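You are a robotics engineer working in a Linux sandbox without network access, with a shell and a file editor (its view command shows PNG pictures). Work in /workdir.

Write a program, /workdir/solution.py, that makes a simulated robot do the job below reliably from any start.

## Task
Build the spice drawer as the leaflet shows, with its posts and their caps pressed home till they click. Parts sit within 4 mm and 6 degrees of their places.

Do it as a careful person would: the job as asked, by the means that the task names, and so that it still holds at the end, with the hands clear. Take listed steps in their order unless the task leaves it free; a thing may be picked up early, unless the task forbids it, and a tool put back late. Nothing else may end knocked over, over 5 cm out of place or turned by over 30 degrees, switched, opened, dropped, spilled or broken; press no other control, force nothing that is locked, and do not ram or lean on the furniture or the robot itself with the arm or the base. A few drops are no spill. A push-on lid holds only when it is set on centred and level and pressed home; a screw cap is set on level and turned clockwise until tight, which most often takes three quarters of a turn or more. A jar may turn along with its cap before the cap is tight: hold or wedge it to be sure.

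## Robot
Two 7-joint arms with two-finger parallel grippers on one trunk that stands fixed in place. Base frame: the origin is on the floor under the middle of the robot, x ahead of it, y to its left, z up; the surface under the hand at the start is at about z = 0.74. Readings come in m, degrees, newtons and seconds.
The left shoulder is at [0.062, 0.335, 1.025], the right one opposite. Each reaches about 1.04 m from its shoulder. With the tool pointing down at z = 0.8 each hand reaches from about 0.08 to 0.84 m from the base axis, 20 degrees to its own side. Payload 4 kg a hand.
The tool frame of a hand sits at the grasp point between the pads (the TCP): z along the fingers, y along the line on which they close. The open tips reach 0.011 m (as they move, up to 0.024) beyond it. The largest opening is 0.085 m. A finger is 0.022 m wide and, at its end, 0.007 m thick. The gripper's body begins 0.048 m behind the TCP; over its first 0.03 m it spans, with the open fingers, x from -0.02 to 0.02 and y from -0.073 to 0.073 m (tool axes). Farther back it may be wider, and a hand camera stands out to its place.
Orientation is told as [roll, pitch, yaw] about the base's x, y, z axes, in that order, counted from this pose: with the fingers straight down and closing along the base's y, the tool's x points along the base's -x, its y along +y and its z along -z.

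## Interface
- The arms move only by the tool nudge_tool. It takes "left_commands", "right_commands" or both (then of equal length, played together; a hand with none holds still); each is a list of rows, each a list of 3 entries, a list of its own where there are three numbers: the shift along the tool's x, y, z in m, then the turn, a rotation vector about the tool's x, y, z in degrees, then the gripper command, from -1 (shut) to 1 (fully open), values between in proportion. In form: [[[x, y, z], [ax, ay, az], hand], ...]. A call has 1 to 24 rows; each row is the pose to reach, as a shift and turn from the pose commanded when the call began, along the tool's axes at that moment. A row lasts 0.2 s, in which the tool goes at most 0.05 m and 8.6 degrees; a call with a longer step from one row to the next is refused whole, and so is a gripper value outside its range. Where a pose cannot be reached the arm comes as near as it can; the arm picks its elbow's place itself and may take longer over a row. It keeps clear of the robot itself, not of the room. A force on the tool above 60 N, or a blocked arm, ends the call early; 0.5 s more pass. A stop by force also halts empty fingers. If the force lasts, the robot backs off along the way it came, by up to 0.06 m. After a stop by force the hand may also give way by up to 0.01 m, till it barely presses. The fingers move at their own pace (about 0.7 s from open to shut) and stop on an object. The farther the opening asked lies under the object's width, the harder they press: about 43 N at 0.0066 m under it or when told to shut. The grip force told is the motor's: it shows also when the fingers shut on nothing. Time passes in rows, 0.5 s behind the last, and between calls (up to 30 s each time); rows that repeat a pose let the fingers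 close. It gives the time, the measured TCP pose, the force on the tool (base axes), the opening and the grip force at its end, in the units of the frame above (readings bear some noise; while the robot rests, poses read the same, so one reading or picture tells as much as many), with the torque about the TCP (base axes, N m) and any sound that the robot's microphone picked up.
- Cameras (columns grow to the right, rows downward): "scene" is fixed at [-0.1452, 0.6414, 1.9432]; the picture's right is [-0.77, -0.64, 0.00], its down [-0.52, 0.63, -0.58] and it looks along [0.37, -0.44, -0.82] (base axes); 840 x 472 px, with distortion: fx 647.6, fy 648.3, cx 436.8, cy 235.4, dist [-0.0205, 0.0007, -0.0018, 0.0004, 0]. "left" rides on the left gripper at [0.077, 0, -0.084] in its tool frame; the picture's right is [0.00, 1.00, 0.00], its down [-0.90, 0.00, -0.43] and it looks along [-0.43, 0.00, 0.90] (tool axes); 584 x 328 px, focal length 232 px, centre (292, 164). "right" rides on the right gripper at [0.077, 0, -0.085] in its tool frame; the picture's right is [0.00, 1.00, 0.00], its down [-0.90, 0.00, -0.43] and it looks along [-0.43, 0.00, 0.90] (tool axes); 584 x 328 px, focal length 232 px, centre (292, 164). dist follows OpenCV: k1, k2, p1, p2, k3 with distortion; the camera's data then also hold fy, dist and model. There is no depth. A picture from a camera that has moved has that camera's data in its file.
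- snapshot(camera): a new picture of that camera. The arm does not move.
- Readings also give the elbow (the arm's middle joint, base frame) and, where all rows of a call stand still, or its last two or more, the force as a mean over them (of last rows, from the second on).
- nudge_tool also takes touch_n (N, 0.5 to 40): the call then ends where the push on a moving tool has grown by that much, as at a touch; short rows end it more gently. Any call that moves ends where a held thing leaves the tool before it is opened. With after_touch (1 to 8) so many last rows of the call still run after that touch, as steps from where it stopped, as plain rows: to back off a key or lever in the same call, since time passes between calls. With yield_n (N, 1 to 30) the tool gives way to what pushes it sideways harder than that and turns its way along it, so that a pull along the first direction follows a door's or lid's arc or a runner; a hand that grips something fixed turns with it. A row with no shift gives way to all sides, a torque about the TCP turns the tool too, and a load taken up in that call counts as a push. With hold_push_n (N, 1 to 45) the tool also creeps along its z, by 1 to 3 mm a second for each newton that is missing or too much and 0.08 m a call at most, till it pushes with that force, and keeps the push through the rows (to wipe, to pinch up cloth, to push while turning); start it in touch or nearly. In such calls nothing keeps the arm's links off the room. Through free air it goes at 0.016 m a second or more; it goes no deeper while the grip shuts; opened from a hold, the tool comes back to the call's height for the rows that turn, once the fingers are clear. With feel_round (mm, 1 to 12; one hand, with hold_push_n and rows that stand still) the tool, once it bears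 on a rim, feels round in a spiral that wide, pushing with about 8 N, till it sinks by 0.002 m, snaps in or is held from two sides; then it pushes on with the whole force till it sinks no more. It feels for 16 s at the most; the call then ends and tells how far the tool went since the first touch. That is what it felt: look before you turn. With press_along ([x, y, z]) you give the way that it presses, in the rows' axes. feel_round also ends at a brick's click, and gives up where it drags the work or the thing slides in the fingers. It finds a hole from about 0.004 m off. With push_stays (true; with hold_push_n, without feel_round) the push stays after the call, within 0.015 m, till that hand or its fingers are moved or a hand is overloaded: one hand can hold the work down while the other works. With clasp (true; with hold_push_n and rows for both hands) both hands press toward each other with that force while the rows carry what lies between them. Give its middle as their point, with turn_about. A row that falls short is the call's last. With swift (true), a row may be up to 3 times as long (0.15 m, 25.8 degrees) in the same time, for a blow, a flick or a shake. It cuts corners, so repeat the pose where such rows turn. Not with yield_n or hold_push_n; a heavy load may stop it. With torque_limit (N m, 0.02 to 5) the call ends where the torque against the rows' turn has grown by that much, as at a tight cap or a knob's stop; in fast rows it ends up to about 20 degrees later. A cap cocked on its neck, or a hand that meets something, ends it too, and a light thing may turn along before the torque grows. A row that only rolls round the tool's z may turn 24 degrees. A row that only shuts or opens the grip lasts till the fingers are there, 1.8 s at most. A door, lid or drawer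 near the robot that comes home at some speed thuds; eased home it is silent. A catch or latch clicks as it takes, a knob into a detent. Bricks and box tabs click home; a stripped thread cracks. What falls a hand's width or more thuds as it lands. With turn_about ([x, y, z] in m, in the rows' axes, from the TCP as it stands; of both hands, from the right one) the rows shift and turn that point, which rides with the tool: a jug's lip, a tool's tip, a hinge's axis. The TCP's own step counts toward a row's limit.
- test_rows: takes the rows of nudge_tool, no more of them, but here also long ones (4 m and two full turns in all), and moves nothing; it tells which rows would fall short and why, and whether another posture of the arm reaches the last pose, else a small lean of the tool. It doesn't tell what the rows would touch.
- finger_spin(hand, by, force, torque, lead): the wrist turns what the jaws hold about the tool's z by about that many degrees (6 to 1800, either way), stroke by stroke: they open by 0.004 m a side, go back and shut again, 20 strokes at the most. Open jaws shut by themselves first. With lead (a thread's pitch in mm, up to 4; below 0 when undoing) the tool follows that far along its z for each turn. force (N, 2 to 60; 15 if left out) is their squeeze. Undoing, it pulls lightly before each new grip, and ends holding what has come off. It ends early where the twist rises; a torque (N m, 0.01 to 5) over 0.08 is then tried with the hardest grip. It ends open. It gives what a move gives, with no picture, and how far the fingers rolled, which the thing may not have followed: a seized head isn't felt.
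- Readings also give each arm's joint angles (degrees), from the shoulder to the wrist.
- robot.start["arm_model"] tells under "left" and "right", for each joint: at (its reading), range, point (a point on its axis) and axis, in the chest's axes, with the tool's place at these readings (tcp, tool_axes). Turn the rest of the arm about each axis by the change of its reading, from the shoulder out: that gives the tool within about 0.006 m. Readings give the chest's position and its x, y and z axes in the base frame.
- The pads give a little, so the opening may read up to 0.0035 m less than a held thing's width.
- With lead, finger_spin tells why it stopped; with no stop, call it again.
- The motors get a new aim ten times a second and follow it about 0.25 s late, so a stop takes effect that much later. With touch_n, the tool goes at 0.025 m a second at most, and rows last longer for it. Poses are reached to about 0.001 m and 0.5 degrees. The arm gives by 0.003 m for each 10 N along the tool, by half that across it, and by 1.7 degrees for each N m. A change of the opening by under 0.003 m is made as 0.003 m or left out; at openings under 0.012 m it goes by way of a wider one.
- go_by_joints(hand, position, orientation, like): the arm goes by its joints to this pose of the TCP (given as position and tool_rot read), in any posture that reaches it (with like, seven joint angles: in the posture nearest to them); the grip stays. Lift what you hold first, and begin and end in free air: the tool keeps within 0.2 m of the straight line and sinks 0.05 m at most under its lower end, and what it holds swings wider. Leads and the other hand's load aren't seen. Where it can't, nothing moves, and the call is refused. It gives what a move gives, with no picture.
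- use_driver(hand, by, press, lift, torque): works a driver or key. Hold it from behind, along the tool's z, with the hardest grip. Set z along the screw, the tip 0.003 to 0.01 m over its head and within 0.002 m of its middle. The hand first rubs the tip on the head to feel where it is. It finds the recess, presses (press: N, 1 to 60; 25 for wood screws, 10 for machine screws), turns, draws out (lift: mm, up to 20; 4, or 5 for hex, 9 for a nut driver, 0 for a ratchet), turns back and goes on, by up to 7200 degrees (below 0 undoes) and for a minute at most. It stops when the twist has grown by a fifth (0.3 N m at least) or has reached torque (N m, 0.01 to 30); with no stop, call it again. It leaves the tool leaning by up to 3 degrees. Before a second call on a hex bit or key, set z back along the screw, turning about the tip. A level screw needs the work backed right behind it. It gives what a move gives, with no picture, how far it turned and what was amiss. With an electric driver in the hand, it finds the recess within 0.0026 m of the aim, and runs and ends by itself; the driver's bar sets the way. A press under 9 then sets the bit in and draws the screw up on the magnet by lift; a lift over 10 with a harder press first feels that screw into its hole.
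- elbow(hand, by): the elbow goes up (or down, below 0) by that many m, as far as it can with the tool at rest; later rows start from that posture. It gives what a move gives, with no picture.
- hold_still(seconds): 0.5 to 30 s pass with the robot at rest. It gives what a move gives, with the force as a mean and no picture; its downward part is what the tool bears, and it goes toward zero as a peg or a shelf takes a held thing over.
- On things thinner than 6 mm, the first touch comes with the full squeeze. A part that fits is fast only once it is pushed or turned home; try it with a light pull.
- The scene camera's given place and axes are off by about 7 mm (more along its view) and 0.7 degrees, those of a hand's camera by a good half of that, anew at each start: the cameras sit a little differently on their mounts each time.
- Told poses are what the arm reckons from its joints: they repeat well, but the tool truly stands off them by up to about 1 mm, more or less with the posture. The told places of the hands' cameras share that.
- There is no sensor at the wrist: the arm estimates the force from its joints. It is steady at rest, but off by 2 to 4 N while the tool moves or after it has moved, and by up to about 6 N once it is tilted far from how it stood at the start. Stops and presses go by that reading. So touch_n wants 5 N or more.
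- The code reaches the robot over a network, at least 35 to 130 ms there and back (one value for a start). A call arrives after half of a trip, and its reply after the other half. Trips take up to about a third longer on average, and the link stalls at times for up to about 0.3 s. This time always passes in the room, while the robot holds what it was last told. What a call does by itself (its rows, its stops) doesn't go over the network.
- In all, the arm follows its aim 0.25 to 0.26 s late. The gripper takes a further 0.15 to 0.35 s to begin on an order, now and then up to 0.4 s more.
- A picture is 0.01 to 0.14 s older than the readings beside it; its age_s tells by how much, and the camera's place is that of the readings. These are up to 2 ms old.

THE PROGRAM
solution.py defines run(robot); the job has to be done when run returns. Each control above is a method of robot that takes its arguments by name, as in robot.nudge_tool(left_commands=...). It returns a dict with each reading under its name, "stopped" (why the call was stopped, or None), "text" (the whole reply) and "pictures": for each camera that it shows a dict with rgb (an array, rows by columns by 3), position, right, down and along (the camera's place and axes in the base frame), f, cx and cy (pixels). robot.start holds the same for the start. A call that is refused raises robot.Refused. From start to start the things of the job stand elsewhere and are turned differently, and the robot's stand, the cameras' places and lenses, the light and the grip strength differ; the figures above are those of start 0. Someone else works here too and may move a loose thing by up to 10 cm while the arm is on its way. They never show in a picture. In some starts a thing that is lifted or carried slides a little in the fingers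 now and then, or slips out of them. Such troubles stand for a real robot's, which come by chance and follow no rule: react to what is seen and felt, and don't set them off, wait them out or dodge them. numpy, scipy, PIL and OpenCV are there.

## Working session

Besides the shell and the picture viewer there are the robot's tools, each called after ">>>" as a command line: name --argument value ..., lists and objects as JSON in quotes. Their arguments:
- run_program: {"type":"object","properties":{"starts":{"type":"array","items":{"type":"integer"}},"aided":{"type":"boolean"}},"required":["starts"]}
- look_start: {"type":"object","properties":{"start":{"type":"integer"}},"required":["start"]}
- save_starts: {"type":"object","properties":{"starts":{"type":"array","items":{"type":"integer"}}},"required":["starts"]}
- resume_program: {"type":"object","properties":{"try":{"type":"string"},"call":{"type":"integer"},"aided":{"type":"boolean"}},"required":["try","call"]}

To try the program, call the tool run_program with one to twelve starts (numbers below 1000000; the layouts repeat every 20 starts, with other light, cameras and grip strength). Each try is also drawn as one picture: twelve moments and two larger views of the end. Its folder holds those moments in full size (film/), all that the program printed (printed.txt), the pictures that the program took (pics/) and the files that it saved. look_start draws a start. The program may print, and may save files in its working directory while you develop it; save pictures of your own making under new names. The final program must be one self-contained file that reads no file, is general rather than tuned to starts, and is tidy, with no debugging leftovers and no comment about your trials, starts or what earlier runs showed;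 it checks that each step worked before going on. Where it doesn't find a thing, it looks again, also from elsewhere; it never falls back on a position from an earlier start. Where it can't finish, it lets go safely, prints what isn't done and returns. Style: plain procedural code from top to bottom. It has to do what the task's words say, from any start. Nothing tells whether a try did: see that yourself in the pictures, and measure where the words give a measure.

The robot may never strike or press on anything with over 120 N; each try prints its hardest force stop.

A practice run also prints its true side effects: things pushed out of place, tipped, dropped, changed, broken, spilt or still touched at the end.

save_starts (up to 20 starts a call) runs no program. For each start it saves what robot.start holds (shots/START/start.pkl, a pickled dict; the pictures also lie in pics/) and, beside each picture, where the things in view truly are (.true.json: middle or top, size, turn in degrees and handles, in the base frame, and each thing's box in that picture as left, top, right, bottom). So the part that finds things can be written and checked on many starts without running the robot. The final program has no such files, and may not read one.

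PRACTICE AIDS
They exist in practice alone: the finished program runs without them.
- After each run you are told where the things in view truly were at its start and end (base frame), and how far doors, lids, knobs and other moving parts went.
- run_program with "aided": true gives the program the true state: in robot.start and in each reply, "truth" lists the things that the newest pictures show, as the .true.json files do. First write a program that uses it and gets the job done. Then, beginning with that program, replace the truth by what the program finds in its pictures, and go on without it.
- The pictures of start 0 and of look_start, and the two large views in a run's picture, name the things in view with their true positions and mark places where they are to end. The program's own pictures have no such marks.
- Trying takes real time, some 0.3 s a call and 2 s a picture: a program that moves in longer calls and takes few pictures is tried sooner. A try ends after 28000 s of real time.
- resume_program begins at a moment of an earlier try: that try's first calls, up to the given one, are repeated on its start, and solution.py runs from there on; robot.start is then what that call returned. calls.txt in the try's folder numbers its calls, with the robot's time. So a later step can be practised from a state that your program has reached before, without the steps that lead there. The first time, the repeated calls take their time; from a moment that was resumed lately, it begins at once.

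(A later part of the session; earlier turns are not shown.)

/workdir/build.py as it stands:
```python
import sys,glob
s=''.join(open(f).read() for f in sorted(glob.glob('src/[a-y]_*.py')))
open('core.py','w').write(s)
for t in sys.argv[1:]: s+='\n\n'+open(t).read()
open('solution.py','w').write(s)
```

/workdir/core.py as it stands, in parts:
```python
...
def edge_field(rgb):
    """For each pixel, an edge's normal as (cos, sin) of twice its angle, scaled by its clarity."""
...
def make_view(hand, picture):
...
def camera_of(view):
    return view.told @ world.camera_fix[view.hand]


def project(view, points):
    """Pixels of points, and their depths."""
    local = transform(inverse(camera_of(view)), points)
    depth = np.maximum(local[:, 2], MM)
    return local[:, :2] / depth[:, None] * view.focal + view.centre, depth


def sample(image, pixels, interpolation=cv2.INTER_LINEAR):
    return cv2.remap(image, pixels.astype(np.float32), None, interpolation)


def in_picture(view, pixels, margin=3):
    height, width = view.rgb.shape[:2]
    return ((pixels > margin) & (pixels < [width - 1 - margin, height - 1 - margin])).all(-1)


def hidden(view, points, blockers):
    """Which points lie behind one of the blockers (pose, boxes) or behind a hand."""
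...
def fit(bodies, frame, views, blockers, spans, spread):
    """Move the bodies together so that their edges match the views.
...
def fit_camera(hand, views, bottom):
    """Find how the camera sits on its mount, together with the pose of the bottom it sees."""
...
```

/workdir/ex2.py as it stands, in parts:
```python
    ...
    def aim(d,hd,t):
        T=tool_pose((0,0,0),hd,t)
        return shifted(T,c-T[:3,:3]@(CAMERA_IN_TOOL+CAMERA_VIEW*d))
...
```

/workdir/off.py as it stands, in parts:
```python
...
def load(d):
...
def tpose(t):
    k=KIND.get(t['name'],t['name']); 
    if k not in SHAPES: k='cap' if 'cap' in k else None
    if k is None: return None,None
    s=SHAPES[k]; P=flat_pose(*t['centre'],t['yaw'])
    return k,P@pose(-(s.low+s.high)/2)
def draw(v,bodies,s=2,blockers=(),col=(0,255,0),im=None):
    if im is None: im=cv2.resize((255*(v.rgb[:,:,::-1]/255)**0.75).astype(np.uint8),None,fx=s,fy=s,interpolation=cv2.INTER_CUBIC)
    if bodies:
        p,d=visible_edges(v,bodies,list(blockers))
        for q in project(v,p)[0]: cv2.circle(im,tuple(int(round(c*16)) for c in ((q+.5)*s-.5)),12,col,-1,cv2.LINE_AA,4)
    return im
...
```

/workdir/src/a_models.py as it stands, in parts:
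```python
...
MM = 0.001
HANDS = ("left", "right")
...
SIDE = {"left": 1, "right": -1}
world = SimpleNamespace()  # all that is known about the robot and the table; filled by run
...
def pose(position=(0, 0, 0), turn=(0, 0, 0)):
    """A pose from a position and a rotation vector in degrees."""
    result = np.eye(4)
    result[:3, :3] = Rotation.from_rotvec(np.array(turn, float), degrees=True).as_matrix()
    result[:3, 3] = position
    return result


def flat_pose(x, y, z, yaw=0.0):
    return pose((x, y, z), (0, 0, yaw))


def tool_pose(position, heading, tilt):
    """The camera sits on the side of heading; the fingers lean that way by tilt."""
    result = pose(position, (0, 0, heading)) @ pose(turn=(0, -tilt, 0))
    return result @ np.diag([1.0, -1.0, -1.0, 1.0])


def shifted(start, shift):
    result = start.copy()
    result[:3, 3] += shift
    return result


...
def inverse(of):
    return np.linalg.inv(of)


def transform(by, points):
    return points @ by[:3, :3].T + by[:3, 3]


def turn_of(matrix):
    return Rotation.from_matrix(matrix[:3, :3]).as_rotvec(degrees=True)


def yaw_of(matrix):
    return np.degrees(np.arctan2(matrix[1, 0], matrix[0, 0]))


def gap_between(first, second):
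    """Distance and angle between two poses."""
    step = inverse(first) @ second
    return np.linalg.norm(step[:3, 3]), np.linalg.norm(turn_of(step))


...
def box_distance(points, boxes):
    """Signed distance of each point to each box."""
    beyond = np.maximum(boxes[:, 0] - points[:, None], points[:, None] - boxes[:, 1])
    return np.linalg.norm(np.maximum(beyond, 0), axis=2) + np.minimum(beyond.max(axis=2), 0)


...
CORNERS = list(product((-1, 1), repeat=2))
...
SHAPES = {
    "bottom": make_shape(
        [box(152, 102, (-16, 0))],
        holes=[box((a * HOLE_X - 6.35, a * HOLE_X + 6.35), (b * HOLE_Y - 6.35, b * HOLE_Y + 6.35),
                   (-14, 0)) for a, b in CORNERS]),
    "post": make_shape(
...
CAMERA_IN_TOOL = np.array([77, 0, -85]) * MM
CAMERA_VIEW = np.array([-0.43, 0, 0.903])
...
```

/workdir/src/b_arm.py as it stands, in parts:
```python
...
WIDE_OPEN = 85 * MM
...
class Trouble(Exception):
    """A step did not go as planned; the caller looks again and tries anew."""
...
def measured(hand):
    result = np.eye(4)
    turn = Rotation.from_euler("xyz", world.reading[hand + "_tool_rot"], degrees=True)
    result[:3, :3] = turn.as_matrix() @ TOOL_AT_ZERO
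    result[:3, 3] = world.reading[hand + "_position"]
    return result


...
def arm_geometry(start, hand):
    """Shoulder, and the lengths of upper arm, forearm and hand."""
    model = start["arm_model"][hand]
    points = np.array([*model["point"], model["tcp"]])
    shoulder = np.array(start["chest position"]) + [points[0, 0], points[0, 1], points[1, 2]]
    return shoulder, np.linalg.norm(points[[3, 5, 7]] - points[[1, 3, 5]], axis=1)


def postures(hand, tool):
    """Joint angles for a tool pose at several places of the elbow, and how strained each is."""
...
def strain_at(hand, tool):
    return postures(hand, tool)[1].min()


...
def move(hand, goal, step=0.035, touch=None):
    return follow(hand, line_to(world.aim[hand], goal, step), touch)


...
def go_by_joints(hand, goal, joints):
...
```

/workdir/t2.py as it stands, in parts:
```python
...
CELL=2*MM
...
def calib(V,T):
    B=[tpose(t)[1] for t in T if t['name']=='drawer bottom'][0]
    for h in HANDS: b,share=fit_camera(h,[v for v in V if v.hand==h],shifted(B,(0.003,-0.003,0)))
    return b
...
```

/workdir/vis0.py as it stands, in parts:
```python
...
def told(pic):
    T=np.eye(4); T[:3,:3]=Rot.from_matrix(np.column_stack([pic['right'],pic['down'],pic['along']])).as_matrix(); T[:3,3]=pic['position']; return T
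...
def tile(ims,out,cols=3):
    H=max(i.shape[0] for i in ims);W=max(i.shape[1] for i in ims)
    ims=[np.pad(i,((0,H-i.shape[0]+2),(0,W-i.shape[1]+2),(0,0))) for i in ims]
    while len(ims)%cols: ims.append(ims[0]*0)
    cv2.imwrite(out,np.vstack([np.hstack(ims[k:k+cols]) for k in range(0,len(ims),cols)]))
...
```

View /workdir/v/a.png

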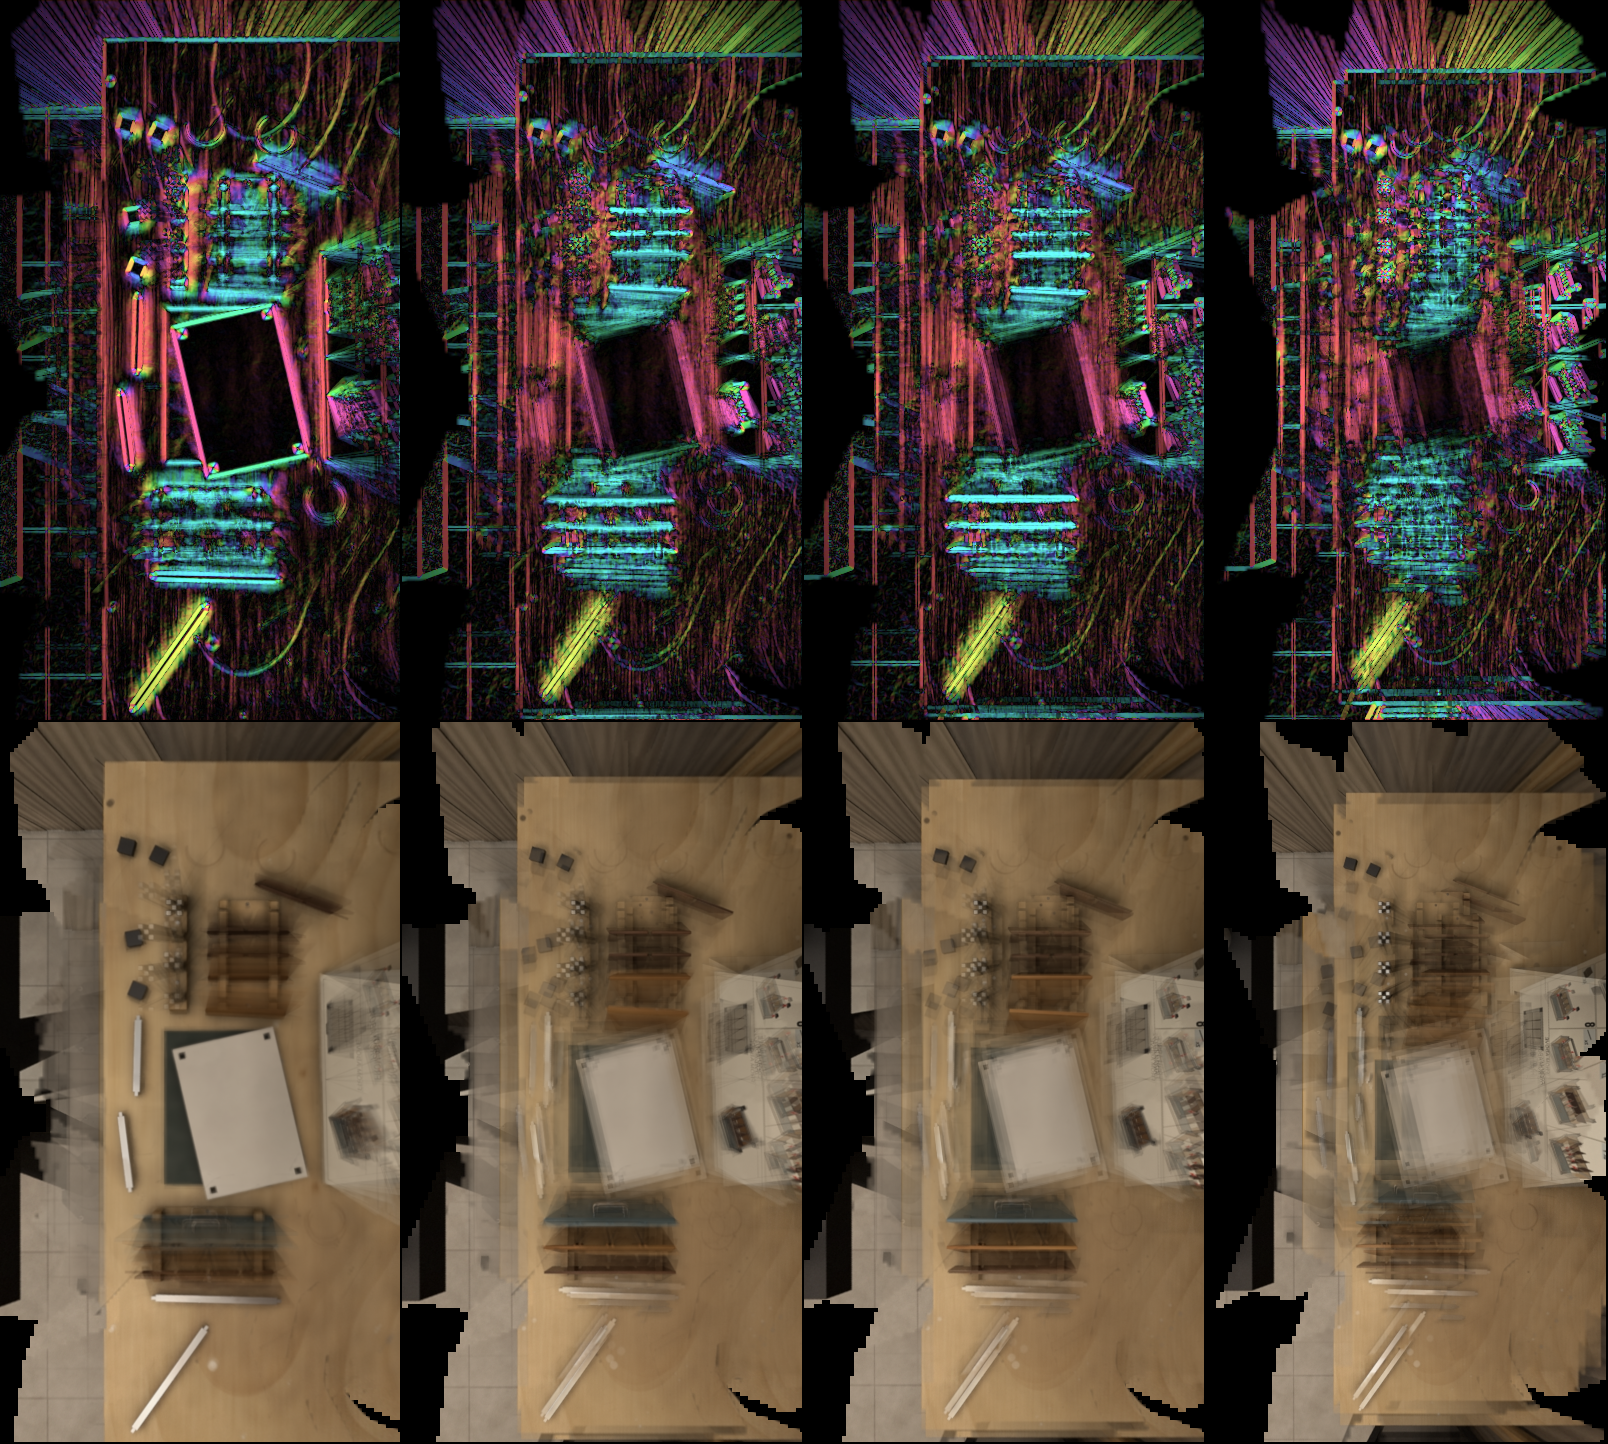

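```bash
cd /workdir && cat > t3.py <<'EOF'
from t2 import *
def top_points(kind):
    s=SHAPES[kind]
    if kind=='post': return np.array([[a*.0078,b*.0078,.092] for a,b in CORNERS])
    if kind=='cap': return np.array([[a*.007,b*.007,.014] for a,b in CORNERS])
    if kind=='bottom': return np.array([[a*.08,b*.05,0] for a,b in CORNERS])
    return np.array([[x*s.high[0],0,s.high[2]] for x in (-.8,-.5,-.25,.25,.5,.8)])
def colours(v,P):
    px,d=project(v,P); k=in_picture(v,px)&~hidden(v,P,[])&(np.linalg.norm(P-camera_of(v)[:3,3],axis=1)<0.42)
    return sample(v.rgb,px[k][None])[0] if k.any() else np.zeros((0,3))
res={}
for d in sorted(glob.glob('runs/009*')):
    V,T=load(d); b=calib(V,T)
    W={h:np.median(np.vstack([colours(v,transform(b,top_points('bottom'))) for v in V if v.hand==h]),axis=0) for h in HANDS}
    print(d,W)
    tab=np.array([[b[0,3]-.15,b[1,3]+y,.74] for y in np.arange(-.6,.6,.05)])
    c=np.vstack([colours(v,tab)/W[v.hand] for v in V]); res.setdefault('table',[]).append(np.median(np.log(c),axis=0))
    for t in T:
        k,P=tpose(t)
        r=fit([(SHAPES[k],P)],P,V,[],[0]*6,[.002,.002,.002,.5,.5,1]); m=inverse(P)@r.motion@P
        if d.endswith('26'): print('   ',k,'%.2f'%r.share,r.count,m[:3,3]*1e3,turn_of(m))
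        P=r.motion@P
        c=np.vstack([colours(v,transform(P,top_points(k)))/W[v.hand] for v in V])
        if len(c): res.setdefault(k,[]).append(np.median(np.log(c),axis=0))
for k,c in res.items():
    c=np.array(c); f=np.c_[c.mean(1),c[:,0]-c[:,2],c[:,1]-(c[:,0]+c[:,2])/2]
    print(k,len(c),'min',f.min(0),'med',np.median(f,axis=0),'max',f.max(0))
EOF
python3 t3.py
```

```text
runs/009_start0 {'left': array([177.375, 162.229, 145.01 ]), 'right': array([181.093, 155.98 , 136.537])}
runs/009_start21 {'left': array([169.293, 146.918, 128.781]), 'right': array([182.387, 158.517, 138.144])}
runs/009_start25 {'left': array([166.061, 158.877, 146.613]), 'right': array([182.125, 174.941, 165.996])}
runs/009_start26 {'left': array([160.167, 144.307, 126.684]), 'right': array([175.312, 161.753, 144.656])}
    bottom 0.91 2787 [0.116 0.547 0.823] [-0.004  0.058 -0.06 ]
    front 0.61 1585 [-0.182  0.591  0.389] [0.362 0.016 0.046]
    back 0.44 3317 [ 0.118  0.149 -0.109] [-0.46   0.084 -0.037]
    side 0.88 1139 [-0.236 -0.331  1.163] [-0.753 -0.003 -0.098]
    long rail 0.51 893 [-0.572 -0.62  -0.386] [ 0.218 -0.035  0.423]
    short rail 0.66 1073 [ 0.09   0.386 -0.122] [-0.226 -0.031 -0.06 ]
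    side 0.76 968 [-0.091 -0.64   1.135] [-0.559 -0.232  0.067]
    long rail 0.71 456 [-0.17  -0.321 -1.154] [ 0.062  0.052 -0.505]
    short rail 0.71 1094 [ 0.369 -0.357  0.186] [ 0.281 -0.035  0.429]
    short divider 0.58 1307 [ 0.044 -0.218  0.692] [-0.179 -0.243 -0.013]
    short divider 0.59 1081 [ 0.119 -0.536  0.36 ] [-0.383 -0.351  0.068]
    short divider 0.74 773 [-0.281 -1.018  1.016] [-0.828 -0.267 -0.134]
    long divider 0.42 1771 [ 0.009  0.165 -0.263] [ 0.529 -0.104 -0.003]
    post 0.65 1817 [0.038 0.379 0.902] [ 0.374 -0.213 -0.051]
    post 0.54 1367 [ 0.013 -0.244  0.985] [-0.07  -0.014 -0.492]
    post 0.59 1051 [0.346 0.338 1.149] [ 0.478 -0.512 -0.696]
runs/009_start31 {'left': array([164.531, 151.203, 130.594]), 'right': array([175.277, 156.125, 139.219])}
runs/009_start38 {'left': array([172.686, 158.85 , 140.764]), 'right': array([182.531, 165.   , 143.984])}
table 6 min [-1.038 -0.059  0.039] med [-0.208  0.299  0.051] max [-0.122  0.314  0.082]
bottom 6 min [-0.001 -0.003 -0.002] med [ 0. -0. -0.] max [0.002 0.    0.001]
front 6 min [-0.54  -0.359  0.042] med [-0.466 -0.316  0.051] max [-0.385 -0.196  0.059]
back 6 min [-0.513  0.666  0.07 ] med [-0.45   0.699  0.073] max [-0.397  0.727  0.09 ]
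side 12 min [-0.728  0.725  0.058] med [-0.677  0.75   0.08 ] max [-0.603  0.763  0.094]
long rail 12 min [-0.435 -0.099 -0.024] med [ 0.132 -0.067 -0.008] max [ 0.432 -0.005 -0.002]
short rail 12 min [-0.666 -0.202 -0.02 ] med [ 0.178 -0.061 -0.002] max [0.445 0.025 0.009]
short divider 18 min [-1.398  0.395 -0.044] med [-1.159  0.528 -0.015] max [-1.063  0.587  0.004]
long divider 6 min [-0.999  0.44  -0.047] med [-0.882  0.479 -0.026] max [-0.82   0.506 -0.006]
post 19 min [-0.565 -0.132 -0.034] med [-0.328 -0.04  -0.009] max [0.125 0.01  0.014]
```

```bash
cd /workdir && cat > t4.py <<'EOF'
from t2 import *
from t3b import *
COLOURS = {"bottom": (0, 0), "front": (-0.5, -0.3), "back": (-0.55, 0.72), "side": (-0.55, 0.72),
    "short divider": (-1.05, 0.5), "long divider": (-1.05, 0.5), "long rail": (0, -0.05), "short rail": (0, -0.05), "post": (-0.3,-0.05), "cap": (-1.3, -0.1)}
def likeness(kind,rgb):
    logs=np.log(rgb+.02)
    b,w=COLOURS[kind]
    return np.exp(-.5*((logs.mean(-1)-b)/.5)**2-.5*((logs[...,0]-logs[...,2]-w)/.18)**2)
def candidates(kind,rest,views,low,high,blockers,n):
    shape=SHAPES[kind]
    points=transform(rest,shape.points); directions=shape.directions@rest[:3,:3].T
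    level=np.abs(directions[:,2])<.1
    height=points[level,2].max(); top=level&(points[:,2]>height-MM)
    points,directions=points[top,:2],directions[top,:2]
    inner=transform(rest,top_points(kind))[:,:2]
    e,c,w=top_view(views,height,low,high,blockers)
    maps=np.dstack([e,likeness(kind,c)]).astype(np.float32)
    r=int(np.linalg.norm(points,axis=1).max()/CELL)+2
    maps=np.pad(maps,((r,r),(r,r),(0,0)))
    best=np.zeros(e.shape[:2],np.float32); by=best.copy()
    for yaw in np.arange(0,np.pi,min(2/r,.15)):
        R=np.array([[np.cos(yaw),np.sin(yaw)],[-np.sin(yaw),np.cos(yaw)]])
        k=np.zeros((2*r+1,2*r+1,3),np.float32)
        cols,rows=np.round(points@R/CELL+r).astype(int).T
        a=2*(np.arctan2(directions[:,1],directions[:,0])+yaw)
        np.add.at(k,(rows,cols),-np.c_[np.cos(a),np.sin(a),0*a]/len(a))
        cols,rows=np.round(inner@R/CELL+r).astype(int).T
        np.add.at(k,(rows,cols,2),.6/len(cols))
        s=cv2.matchTemplate(maps,k,cv2.TM_CCORR)
        by[s>best]=np.degrees(yaw); best=np.maximum(best,s)
    out=[]
    for i in range(n):
        row,col=np.unravel_index(best.argmax(),best.shape)
        P=flat_pose(low[0]+col*CELL,low[1]+row*CELL,0,by[row,col])@rest
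        out.append((best[row,col],P))
        a=np.radians(by[row,col]); d=np.array([np.cos(a),np.sin(a)])*r*.6
        cv2.line(best,tuple(np.round([col,row]-d).astype(int).tolist()),tuple(np.round([col,row]+d).astype(int).tolist()),0,14)
    return out
COUNT={'post':4,'front':1,'back':1,'long divider':1,'side':2,'short divider':3,'long rail':2,'short rail':2,'cap':4}
if __name__=='__main__':
  for s in sys.argv[1:]:
    V,T=load('runs/009_start'+s); b=calib(V,T)
    W={h:np.median(np.vstack([colours(v,transform(b,top_points('bottom'))) for v in V if v.hand==h]),axis=0) for h in HANDS}
    for v in V: v.rgb=v.rgb/W[v.hand].astype(np.float32)*160
    import t2
    tv=t2.top_view
    def top_view(*a):
        e,c,w=tv(*a); return e,c/160,w
    TP=[tpose(t) for t in T]
    known=[(b,SHAPES['bottom'].boxes)]
    for kind,n in COUNT.items():
        t0=time.time()
        rest=pose((0,0,{'post':.756}.get(kind,.740 if 'rail' in kind or kind=='cap' else .743)))
        C=candidates(kind,rest,V,(b[0,3]-.3,-.72),(b[0,3]+.3,.72),known,n+2)
        print(s,kind,'%.1fs'%(time.time()-t0))
        for i,(sc,P) in enumerate(C):
            vs=sorted(V,key=lambda v:np.linalg.norm(camera_of(v)[:3,3]-P[:3,3]))[:8]
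            rs=[]
            for Q in ([P,P@pose(turn=(0,0,180))] if kind in('front','back') else [P]):
                r=fit([(SHAPES[kind],Q)],Q,vs,known,[.006,.002,.003,0,0,1 if kind not in('post','cap') else 6],[.002,.002,.002,.5,.5,1]); rs.append((r.share,r.motion@Q))
            sh,Q=max(rs,key=lambda x:x[0])
            err=min([np.linalg.norm(Q[:3,3]-p[:3,3]) for k,p in TP if k==kind]+[9])
            print('     %.2f'%sc,' '.join('%.2f'%r[0] for r in rs),Q[:3,3],'%.0f'%yaw_of(Q),'err %.1f'%(err*1e3) if err<.02 else '')
            if i<n: known.append((Q,SHAPES[kind].boxes))
EOF
sed -n '1,/^res=/p' t3.py | head -n -1 > t3b.py; python3 t4.py 26 38
```

```text
26 post 1.5s
     1.05 0.58 [ 0.555 -0.29   0.757] -1 err 0.9
     1.02 0.67 [ 0.555 -0.35   0.757] -1 
     0.93 0.52 [ 0.555 -0.23   0.757] -0 err 1.0
     0.90 0.65 [ 0.556 -0.17   0.757] -0 err 1.2
     0.77 0.33 [ 0.97  -0.094  0.753] 87 
     0.75 0.19 [ 0.855 -0.104  0.756] -0 
26 front 4.3s
     1.43 0.58 0.21 [0.615 0.275 0.744] -0 err 0.8
     0.80 0.68 0.52 [0.615 0.33  0.744] 180 
     0.80 0.21 0.15 [0.709 0.275 0.745] 0 
26 back 4.0s
     1.33 0.68 0.52 [0.615 0.33  0.744] 180 err 0.5
     0.86 0.17 0.36 [ 0.745 -0.21   0.745] 180 
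     0.84 0.57 0.21 [0.615 0.275 0.744] -0 
26 long divider 3.9s
     1.20 0.80 [0.615 0.38  0.743] -0 err 0.6
     0.95 0.50 [ 0.645 -0.301  0.745] 0 
     0.91 0.20 [ 0.598 -0.228  0.743] 86 
26 side 2.6s
     1.33 0.85 [ 0.69  -0.141  0.741] 3 err 1.2
     1.28 0.86 [ 0.695 -0.21   0.745] 0 err 1.5
     1.26 0.71 [0.664 0.33  0.744] -0 
     1.19 0.66 [0.565 0.33  0.744] 0 
26 short divider 2.9s
     1.17 0.72 [ 0.695 -0.3    0.744] 0 err 0.5
     1.16 0.70 [ 0.695 -0.255  0.744] 0 err 0.3
     1.14 0.81 [ 0.787 -0.369  0.74 ] 21 err 1.1
     1.03 0.70 [0.664 0.38  0.743] -0 
     0.93 0.60 [0.566 0.38  0.743] 0 
26 long rail 4.9s
     1.14 0.75 [0.632 0.434 0.739] 1 err 1.1
     1.05 0.74 [0.538 0.594 0.739] 125 err 1.3
     0.92 0.33 [0.852 0.011 0.737] 89 
     0.90 0.82 [0.584 0.073 0.745] 77 
26 short rail 3.2s
     1.19 0.69 [ 0.474 -0.054  0.741] 91 err 1.1
     1.12 0.67 [0.449 0.139 0.74 ] 83 err 0.6
     1.12 0.65 [0.682 0.436 0.739] 1 
     1.09 0.69 [0.567 0.553 0.738] 125 
26 cap 2.6s
     1.21 0.84 [ 0.473 -0.185  0.74 ] 21 
     1.19 0.78 [ 0.517 -0.455  0.741] 117 
     1.18 0.85 [ 0.466 -0.289  0.741] 80 
     1.15 0.82 [ 0.452 -0.473  0.741] 16 
     0.95 0.25 [ 0.542 -0.089  0.738] 2 
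     0.84 0.23 [0.548 0.02  0.743] 79 
38 post 1.3s
     1.08 0.65 [ 0.606 -0.339  0.755] 1 err 1.6
     1.07 0.67 [ 0.606 -0.219  0.756] 0 err 1.5
     1.07 0.66 [ 0.606 -0.279  0.755] -1 err 1.7
     1.07 0.75 [ 0.606 -0.399  0.756] 0 
     0.79 0.25 [ 0.88  -0.193  0.759] 164 
     0.77 0.27 [ 0.878 -0.203  0.758] 164 
38 front 4.0s
     1.45 0.27 0.70 [0.666 0.226 0.744] 0 err 0.7
     0.81 0.52 0.75 [0.665 0.281 0.743] -180 
     0.80 0.21 0.18 [0.755 0.226 0.744] 0 
38 back 4.4s
     1.34 0.52 0.75 [0.665 0.281 0.743] -180 err 0.9
     0.95 0.20 0.36 [ 0.796 -0.214  0.744] 180 
     0.87 0.19 0.28 [ 0.715 -0.259  0.744] -180 
38 long divider 4.5s
     1.26 0.86 [0.666 0.331 0.743] 0 err 1.5
     0.96 0.41 [ 0.796 -0.303  0.744] 0 
     0.95 0.37 [ 0.796 -0.349  0.744] 0 
38 side 2.7s
     1.36 0.85 [ 0.746 -0.214  0.744] 0 err 1.3
     1.31 0.87 [ 0.746 -0.259  0.744] 0 err 1.4
     1.21 0.79 [0.716 0.281 0.743] 0 
     1.19 0.83 [0.616 0.281 0.745] 0 
38 short divider 2.8s
     1.19 0.77 [ 0.746 -0.304  0.744] 0 err 1.6
     1.17 0.73 [ 0.746 -0.349  0.743] 0 err 1.8
     1.13 0.75 [ 0.745 -0.394  0.743] 0 err 0.9
     1.05 0.74 [0.715 0.331 0.743] 0 
     1.04 0.62 [0.616 0.331 0.743] 0 
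38 long rail 4.9s
     1.22 0.82 [0.663 0.543 0.739] 129 err 0.9
     1.15 0.82 [0.6   0.382 0.739] 4 err 1.2
     0.93 0.22 [ 0.891 -0.127  0.739] 77 
     0.91 0.23 [ 0.919 -0.027  0.739] 75 
38 short rail 3.1s
     1.21 0.75 [ 0.48  -0.211  0.74 ] 85 err 1.3
     1.13 0.71 [0.632 0.582 0.739] 129 
     1.11 0.75 [0.65  0.386 0.739] 5 
     1.11 0.69 [0.694 0.503 0.739] 129 
38 cap 2.6s
     1.35 0.91 [ 0.539 -0.19   0.74 ] 18 
     1.31 0.89 [ 0.674 -0.458  0.739] 163 
     1.27 0.85 [ 0.55  -0.49   0.739] 155 
     1.21 0.93 [ 0.521 -0.002  0.74 ] 143 
     0.68 0.33 [ 0.959 -0.008  0.738] 169 
     0.63 0.31 [0.545 0.713 0.743] 94 
```

```bash
cd /workdir && cat > t5.py <<'EOF'
from t2 import *
ims=[]
for s in (0,26,38):
    V,T=load(f'runs/009_start{s}'); b=calib(V,T)
    for v in V:
        if v.tag=='cal' and v.tool[0,2]>0.6:
            ims.append(draw(v,[],1.4)); print(s,v.hand,camera_of(v)[:3,3])
tile(ims,'v/a.png',2)
EOF
python3 t5.py
```

```text
0 right [0.381 0.002 1.066]
0 left [ 0.381 -0.001  1.059]
26 right [0.572 0.061 1.056]
26 left [0.574 0.059 1.052]
38 right [0.578 0.004 1.059]
38 left [ 0.581 -0.     1.056]
```

View /workdir/v/a.png

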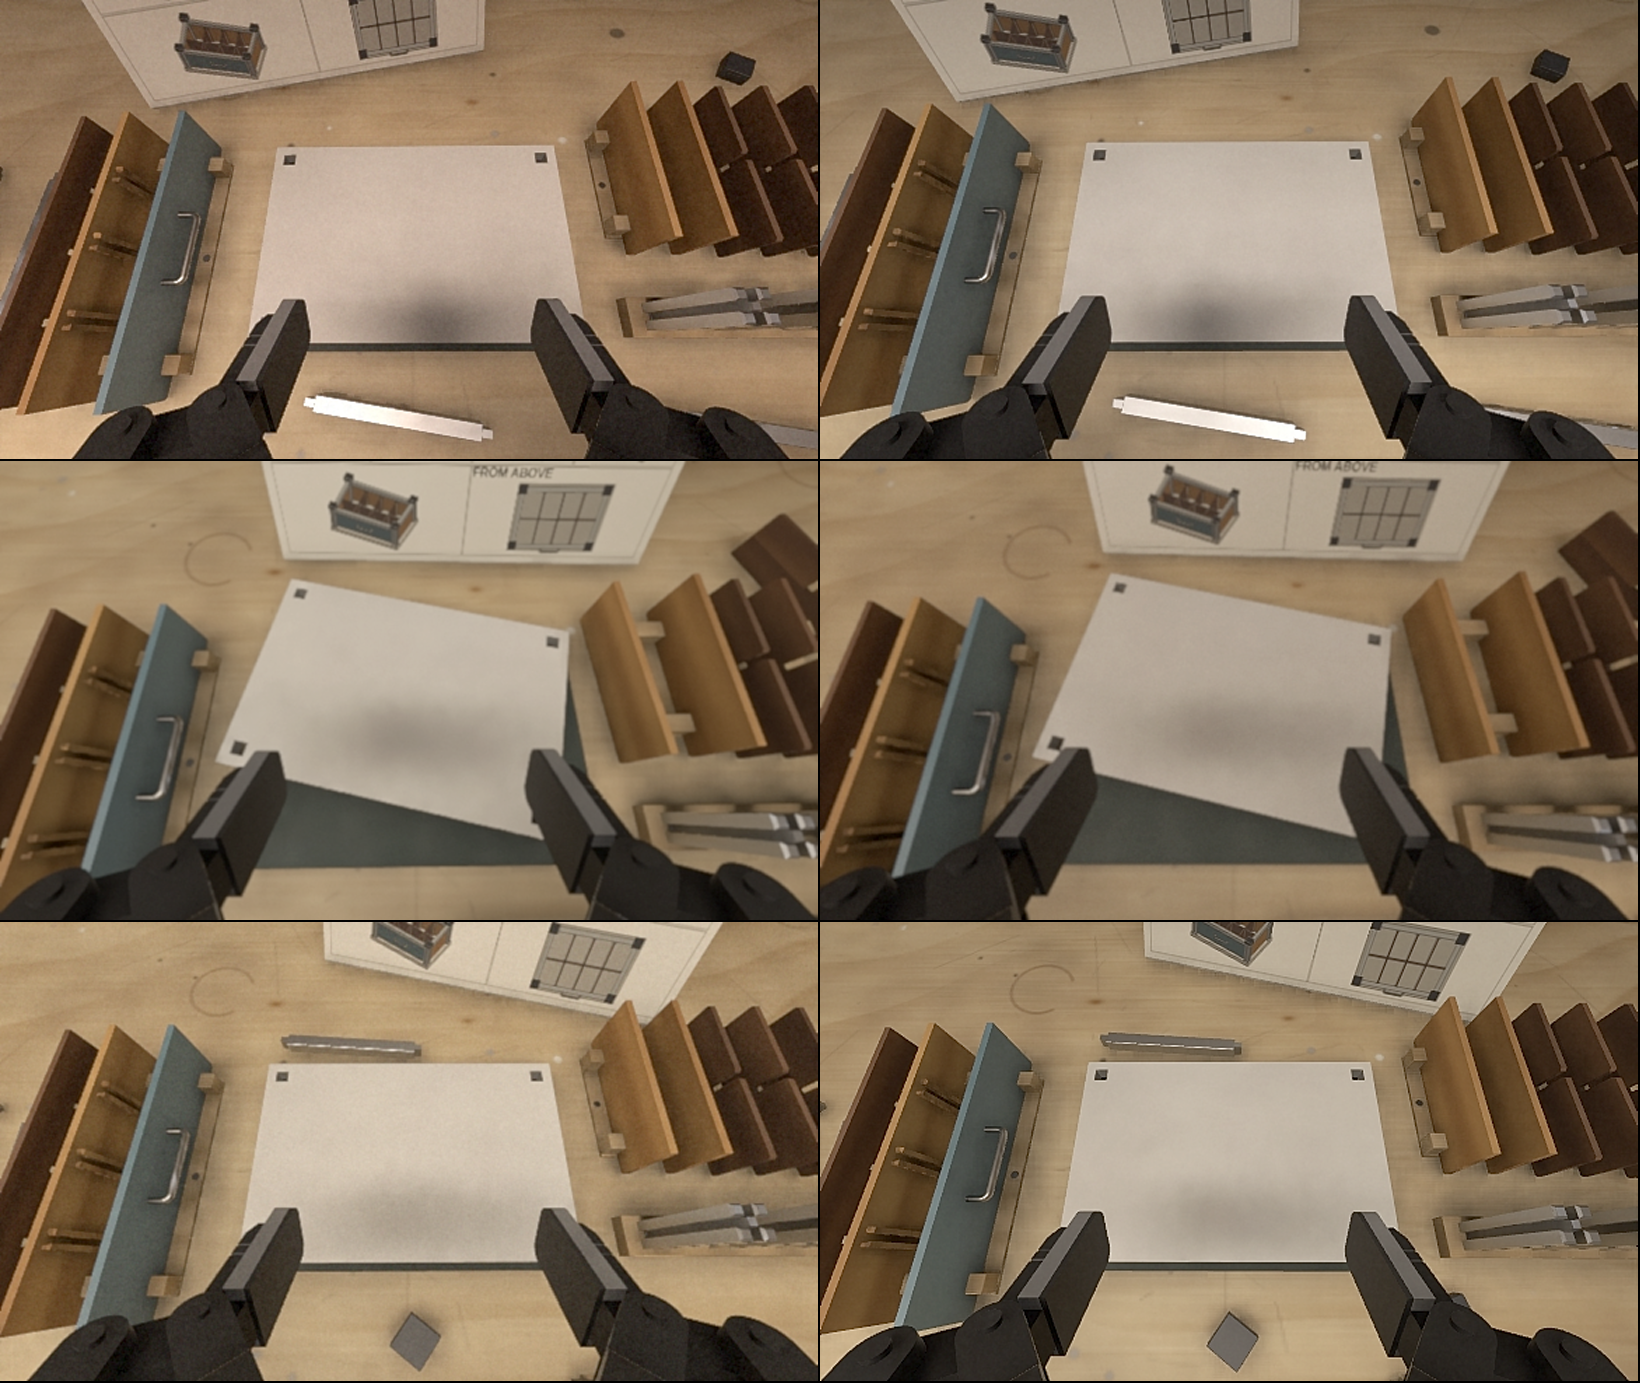

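```bash
cd /workdir && cat >> src/b_arm.py <<'EOF'


def route(hand, start, goal):
    """Even steps from start to goal, turning the way round that suits the arm best."""
    turn = (heading_of(goal) - heading_of(start)) % 360
    routes = []
    for swing in (turn, turn - 360):
        lean = turn_of(inverse(start) @ pose(turn=(0, 0, -swing)) @ goal)
        shift = goal[:3, 3] - start[:3, 3]
        count = int(max(np.linalg.norm(shift) / 0.2, abs(swing) / 40, np.linalg.norm(lean) / 40)) + 1
        steps = [pose(turn=(0, 0, swing * share)) @ start @ pose(turn=lean * share)
                 for share in np.arange(1, count + 1) / count]
        for index, step in enumerate(steps, 1):
            step[:3, 3] = start[:3, 3] + shift * index / count
        strains = np.minimum([strain_at(hand, step) for step in steps], 20)
        routes.append((strains.max() + abs(swing) / 360, steps))
    return min(routes, key=lambda entry: entry[0])[1]


def travel(hand, goal):
    """Go through free air, in a good posture all the way."""
    for step in route(hand, world.aim[hand], goal):
        joints, strains = postures(hand, step)
        if np.isfinite(strains.min()) and not go_by_joints(hand, step, joints[strains.argmin()]):
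            if world.reading["stopped"]:
                raise Trouble(world.reading["stopped"])
    if gap_between(world.aim[hand], goal)[0] > MM and not move(hand, goal):
        raise Trouble("a place is out of reach")
EOF
python3 - <<'EOF'
import re
p='/workdir/src/a_models.py'; s=open(p).read()
s=s.replace('''def gap_between(''','''def heading_of(tool):
    return np.degrees(np.arctan2(tool[0, 1], -tool[1, 1]))


def gap_between(''')
open(p,'w').write(s)
EOF
cat > src/d_finding.py <<'EOF'


# ---------------------------------------------------------------- finding the parts

TABLE_Z, MAT_Z = 0.740, 0.743
CELL = 2 * MM
COUNTS = {"post": 4, "front": 1, "back": 1, "long divider": 1, "side": 2, "short divider": 3,
          "long rail": 2, "short rail": 2, "cap": 4}
COLOURS = {  # against the white of the bottom: log of brightness, log of red over blue
    "bottom": (0, 0), "post": (-0.3, -0.05), "front": (-0.5, -0.3), "back": (-0.55, 0.72),
    "side": (-0.55, 0.72), "short divider": (-1.05, 0.5), "long divider": (-1.05, 0.5),
    "long rail": (0, -0.05), "short rail": (0, -0.05), "cap": (-1.3, -0.1), "table": (-0.3, 0.3)}


def new_part(kind, place):
    return SimpleNamespace(kind=kind, shape=SHAPES[kind], place=place, built=False)


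def blockers_but(*parts):
    return [(part.place, part.shape.boxes) for part in world.parts
            if not any(part is other for other in parts)]


def likeness(kind, colours):
    logs = np.log(colours + 0.02)
    brightness, warmth = COLOURS[kind]
    return np.exp(-0.5 * ((logs.mean(-1) - brightness) / 0.5) ** 2
                  - 0.5 * ((logs[..., 0] - logs[..., 2] - warmth) / 0.18) ** 2)


def top_view(views, height, region):
    """The views laid onto a level plane: their mean edge field and colour, and their weight."""
    size = np.round((region[1] - region[0]) / (4 * CELL)).astype(int)
    coarse = np.stack(np.meshgrid(*map(np.arange, size)), axis=-1).reshape(-1, 2) * 4 + 1.5
    coarse = np.column_stack([coarse * CELL + region[0], np.full(len(coarse), height)])
    plane = np.array([[CELL, 0, region[0, 0]], [0, CELL, region[0, 1]], [0, 0, height], [0, 0, 1]])
    total = np.zeros((*4 * size[::-1], 6), np.float32)
    for view in views:
        camera = camera_of(view)
        pixels, depth = project(view, coarse)
        weight = 0.027 * (camera[2, 3] - height) / np.linalg.norm(coarse - camera[:3, 3], axis=1) ** 4
        near = in_picture(view, pixels, 8) & (depth > 0.02) & (weight > 0.08)
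        if not near.any():
            continue
        near[near] = ~hidden(view, coarse[near], blockers_but())
        weight = (np.minimum(weight, 1) * near).reshape(size[::-1]).astype(np.float32)
        weight = cv2.resize(cv2.erode(weight, np.ones((2, 2))), None, fx=4, fy=4)[..., None]
        lens = np.diag([view.focal, view.focal, 1.0])
        lens[:2, 2] = view.centre
        flat = cv2.warpPerspective(view.rgb, lens @ inverse(camera)[:3] @ plane, tuple(4 * size),
                                   flags=cv2.INTER_LINEAR | cv2.WARP_INVERSE_MAP)
        total += weight * np.dstack([edge_field(flat), flat / world.white[view.hand], 0 * weight + 1])
    weight = total[..., 5:]
    return total[..., :2] / (weight + 0.2), total[..., 2:5] / (weight + 1e-6), weight[..., 0]


def likely_places(kind, rest, views, region):
    """Where the top of a part that rests this way shows its outline and colour, best first."""
    shape = SHAPES[kind]
    points, directions = transform(rest, shape.points), shape.directions @ rest[:3, :3].T
    level = np.abs(directions[:, 2]) < 0.1
    level &= points[:, 2] > points[level, 2].max() - MM
    edges, colours, _ = top_view(views, points[level, 2].max(), region)
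    rim, slants = points[level, :2], np.arctan2(directions[level, 1], directions[level, 0])
    face = rim - np.sign(rim - rim.mean(0)) * np.minimum(3.5 * MM, np.ptp(rim, axis=0) / 2)
    radius = int(np.linalg.norm(rim, axis=1).max() / CELL) + 2
    maps = np.pad(np.dstack([edges, likeness(kind, colours)]), [(radius, radius)] * 2 + [(0, 0)])
    best = np.zeros(edges.shape[:2], np.float32)
    best_yaw = best.copy()
    for yaw in np.arange(0, np.pi, min(2 / radius, 0.15)):
        into_cells = np.array([[np.cos(yaw), np.sin(yaw)], [-np.sin(yaw), np.cos(yaw)]]) / CELL
        template = np.zeros((2 * radius + 1, 2 * radius + 1, 3), np.float32)
        for spots, channel, values in ((rim, 0, -np.cos(2 * (slants + yaw))),
                                       (rim, 1, -np.sin(2 * (slants + yaw))), (face, 2, 0.6)):
            columns, rows = np.round(spots @ into_cells + radius).astype(int).T
            np.add.at(template, (rows, columns, channel), values / len(spots))
        score = cv2.matchTemplate(maps, template, cv2.TM_CCORR)
        best_yaw[score > best], best = yaw, np.maximum(best, score)
    places = []
    while best.max() > 0.7 and len(places) < 16:
        row, column = np.unravel_index(best.argmax(), best.shape)
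        cell, yaw = np.array([column, row]), best_yaw[row, column]
        places.append((best.max(), flat_pose(*region[0] + cell * CELL, 0, np.degrees(yaw)) @ rest))
        reach = 0.6 * radius * np.array([np.cos(yaw), np.sin(yaw)])
        cv2.line(best, np.int32(cell - reach), np.int32(cell + reach), 0, 12)
    return places


def nearest_views(views, point, count=8):
    return sorted(views, key=lambda view: np.linalg.norm(view.told[:3, 3] - point))[:count]


def refit(part, views, spans):
    """Correct a loose part's pose; spans are along it, across it, up, and about the vertical."""
    middle = transform(part.place, (part.shape.low + part.shape.high) / 2)
    radius = np.linalg.norm(part.shape.high - part.shape.low) / 2
    frame = flat_pose(*middle, yaw_of(part.place))
    result = fit([(part.shape, part.place)], frame, nearest_views(views, middle), blockers_but(part),
                 [*spans[:3], 0, 0, np.degrees(spans[3] / radius)], [3 * MM, 3 * MM, MM, 0.01, 0.01, 3])
    result.place = result.motion @ part.place
    return result


def overlaps(part, other):
    points = transform(inverse(other.place) @ part.place, part.shape.outline)
    return (box_distance(points, other.shape.hull + [[-2 * MM], [2 * MM]]).min(1) < 0).mean() > 0.1


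def find_parts(kind, count, views, region, rests):
    """Add up to so many parts of a kind to the known ones, and tell which."""
    places = [entry for rest in rests for entry in likely_places(kind, rest, views, region)]
    found = []
    for score, place in sorted(places, key=lambda entry: -entry[0]):
        if len(found) == count:
            break
        if any(overlaps(new_part(kind, place), other) for other in world.parts):
            continue
        turns = (0, 180) if kind in ("front", "back") else (0,)
        fits = [refit(new_part(kind, place @ pose(turn=(0, 0, turn))), views, np.array([6, 2, 3, 2]) * MM)
                for turn in turns]
        best = max(fits, key=lambda result: result.share)
        debug(kind, score, best.share, best.count, best.place[:3, 3], yaw_of(best.place))
        if best.share > 0.45 and score + best.share > 1.35:
            found.append(new_part(kind, best.place))
            world.parts.append(found[-1])
    return found


def upright(kind):
    """How a part stands at the start: rails and caps on the table, the others in racks."""
    floor = TABLE_Z if kind in ("long rail", "short rail", "cap") else MAT_Z
    return pose((0, 0, floor - SHAPES[kind].low[2]))


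def region_round(point, reach):
    return np.array([point[:2] - reach, point[:2] + reach])


def looking_at(point, distance, heading, tilt):
    """The tool pose whose camera looks at the point."""
    tool = tool_pose((0, 0, 0), heading, tilt)
    return shifted(tool, point - tool[:3, :3] @ (CAMERA_IN_TOOL + distance * CAMERA_VIEW))


def look_from(hand, tool):
    """Take a view from this pose, or from as near to it as the arm reaches with ease."""
    for _ in range(15):
        if strain_at(hand, tool) < 3:
            break
        way = world.arms[hand][0] + [0.35, 0, 0] - tool[:3, 3]
        tool = shifted(tool, 0.02 * way * [1, 1, 0] / np.linalg.norm(way[:2]))
    travel(hand, tool)
    return take_view(hand)


def go_to_rest(hand):
    travel(hand, tool_pose((0.33, 0.5 * SIDE[hand], 1.08), -110 * SIDE[hand], 0))


def find_bottom(hand):
    for x, y in (0.58, 0), (0.5, 0.15), (0.5, -0.15), (0.68, -0.1), (0.68, 0.1):
        point = np.array([x, y, TABLE_Z])
        view = look_from(hand, looking_at(point, 0.4, -90 * SIDE[hand], 25))
        for score, place in likely_places("bottom", upright("bottom"), [view], region_round(point, 0.36))[:1]:
            debug("bottom", score, place[:3, 3], yaw_of(place))
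            if score > 0.9:
                return place, view
    raise Trouble("the drawer's bottom is not in sight")


def survey(hand):
    """Look at the bottom from all round and over the hand's half of the table; calibrate."""
    bottom, view = find_bottom(hand)
    middle, side, views = bottom[:3, 3], SIDE[hand], [view]
    for distance, heading, tilt in (0.3, 130, 0), (0.3, 180, 0), (0.36, 90, 45), (0.3, 40, 10), (
            0.32, 0, 45), (0.25, -20, 20):
        views.append(look_from(hand, looking_at(middle, distance, -heading * side, tilt)))
    for x, y in [(0.12, y) for y in (0.05, 0.2, 0.35, 0.5)] + [(-0.15, y) for y in (0.5, 0.35, 0.2, 0.05)]:
        views.append(look_from(hand, looking_at(middle + [x, y * side, 0], 0.35, -30 * side, 25)))
    go_to_rest(hand)
    bottom = fit_camera(hand, views[:7], bottom)[0]
    bottom, share = fit_camera(hand, views, bottom)
    debug(hand, share, bottom[:3, 3], yaw_of(bottom), world.camera_fix[hand][:3, 3] * 1e3)
    return bottom, views
EOF
cat >> src/a_models.py <<'EOF'


def debug(*what):
    print("%6.1f" % world.reading["time"], *(np.round(each, 4) if not isinstance(each, str) else each for each in what))
EOF
cat > ex3.py <<'EOF'
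import pickle
def run(robot):
    np.set_printoptions(suppress=True)
    world.robot=robot; world.reading=robot.start; world.clicked=False
    world.aim={h:measured(h) for h in HANDS}; world.asked={h:WIDE_OPEN for h in HANDS}
    world.arms={h:arm_geometry(robot.start,h) for h in HANDS}
    world.camera_fix={h:np.eye(4) for h in HANDS}; world.white={h:np.float32([175,158,140]) for h in HANDS}; world.parts=[]
    log=[]
    global take_view
    def take_view(h):
        pic=robot.snapshot(camera=h)['pictures'][h]
        log.append(dict(hand=h,tag='',pic=pic,read={k:v for k,v in world.reading.items() if k!='pictures'}))
        return make_view(h,pic)
    go_to_rest('left')
    for h in ('right','left'): survey(h)
    pickle.dump(dict(log=log,start={k:v for k,v in robot.start.items() if k!='pictures'}),open('log.pkl','wb'))
EOF
python3 build.py ex3.py && cat > t6.py <<'EOF'
from off import *
for d in sorted(glob.glob('runs/009*')):
    V,T=load(d); world.white={h:np.float32([175,158,140]) for h in HANDS}; world.parts=[]
    for v in V[3],V[4],V[16]:
        t0=time.time()
        print([(round(float(s),2),p[:3,3],round(yaw_of(p))) for s,p in likely_places('bottom',upright('bottom'),[v],region_round(np.array([.58,0,0]),.36))[:2]],T[0]['centre'],time.time()-t0)
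print(heading_of(tool_pose((0,0,0),70,20)))
EOF
python3 t6.py
```

```text
[(0.93, array([ 0.49 , -0.006,  0.759]), 90)] [0.485, 0.0, 0.751] 2.057060718536377
[(1.02, array([ 0.484, -0.008,  0.759]), 90)] [0.485, 0.0, 0.751] 1.9597690105438232
[(1.03, array([0.484, 0.002, 0.759]), 90)] [0.485, 0.0, 0.751] 2.2012622356414795
[(0.91, array([0.554, 0.038, 0.759]), 65)] [0.553, 0.04, 0.751] 2.103144884109497
[(0.95, array([0.552, 0.04 , 0.759]), 65)] [0.553, 0.04, 0.751] 2.043149471282959
[(0.94, array([0.552, 0.04 , 0.759]), 65)] [0.553, 0.04, 0.751] 1.9864201545715332
[] [0.659, 0.016, 0.751] 1.952850580215454
[(0.9, array([0.652, 0.014, 0.759]), 1)] [0.659, 0.016, 0.751] 2.1101527214050293
[(0.75, array([0.658, 0.014, 0.759]), 1)] [0.659, 0.016, 0.751] 2.0204904079437256
[(1.0, array([0.676, 0.062, 0.759]), 78)] [0.679, 0.061, 0.751] 2.0032291412353516
[(0.9, array([0.676, 0.064, 0.759]), 78)] [0.679, 0.061, 0.751] 2.194153308868408
[(0.77, array([0.682, 0.058, 0.759]), 76)] [0.679, 0.061, 0.751] 2.139025926589966
[(0.8, array([ 0.686, -0.034,  0.759]), 98)] [0.688, -0.031, 0.751] 2.287959575653076
[(0.96, array([ 0.686, -0.032,  0.759]), 98)] [0.688, -0.031, 0.751] 2.0060858726501465
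[(1.03, array([ 0.69 , -0.03 ,  0.759]), 98)] [0.688, -0.031, 0.751] 1.8914799690246582
[(1.0, array([0.688, 0.   , 0.759]), 90)] [0.685, 0.0, 0.751] 2.2887442111968994
[(1.05, array([ 0.686, -0.002,  0.759]), 90)] [0.685, 0.0, 0.751] 2.2317049503326416
[(1.01, array([0.684, 0.   , 0.759]), 90)] [0.685, 0.0, 0.751] 2.217548131942749
70.0
```

```bash
cd /workdir && sed -i 's/if score > 0.9:/if score > 0.8:/' src/d_finding.py && python3 build.py ex3.py
```

```text
(no output)
```

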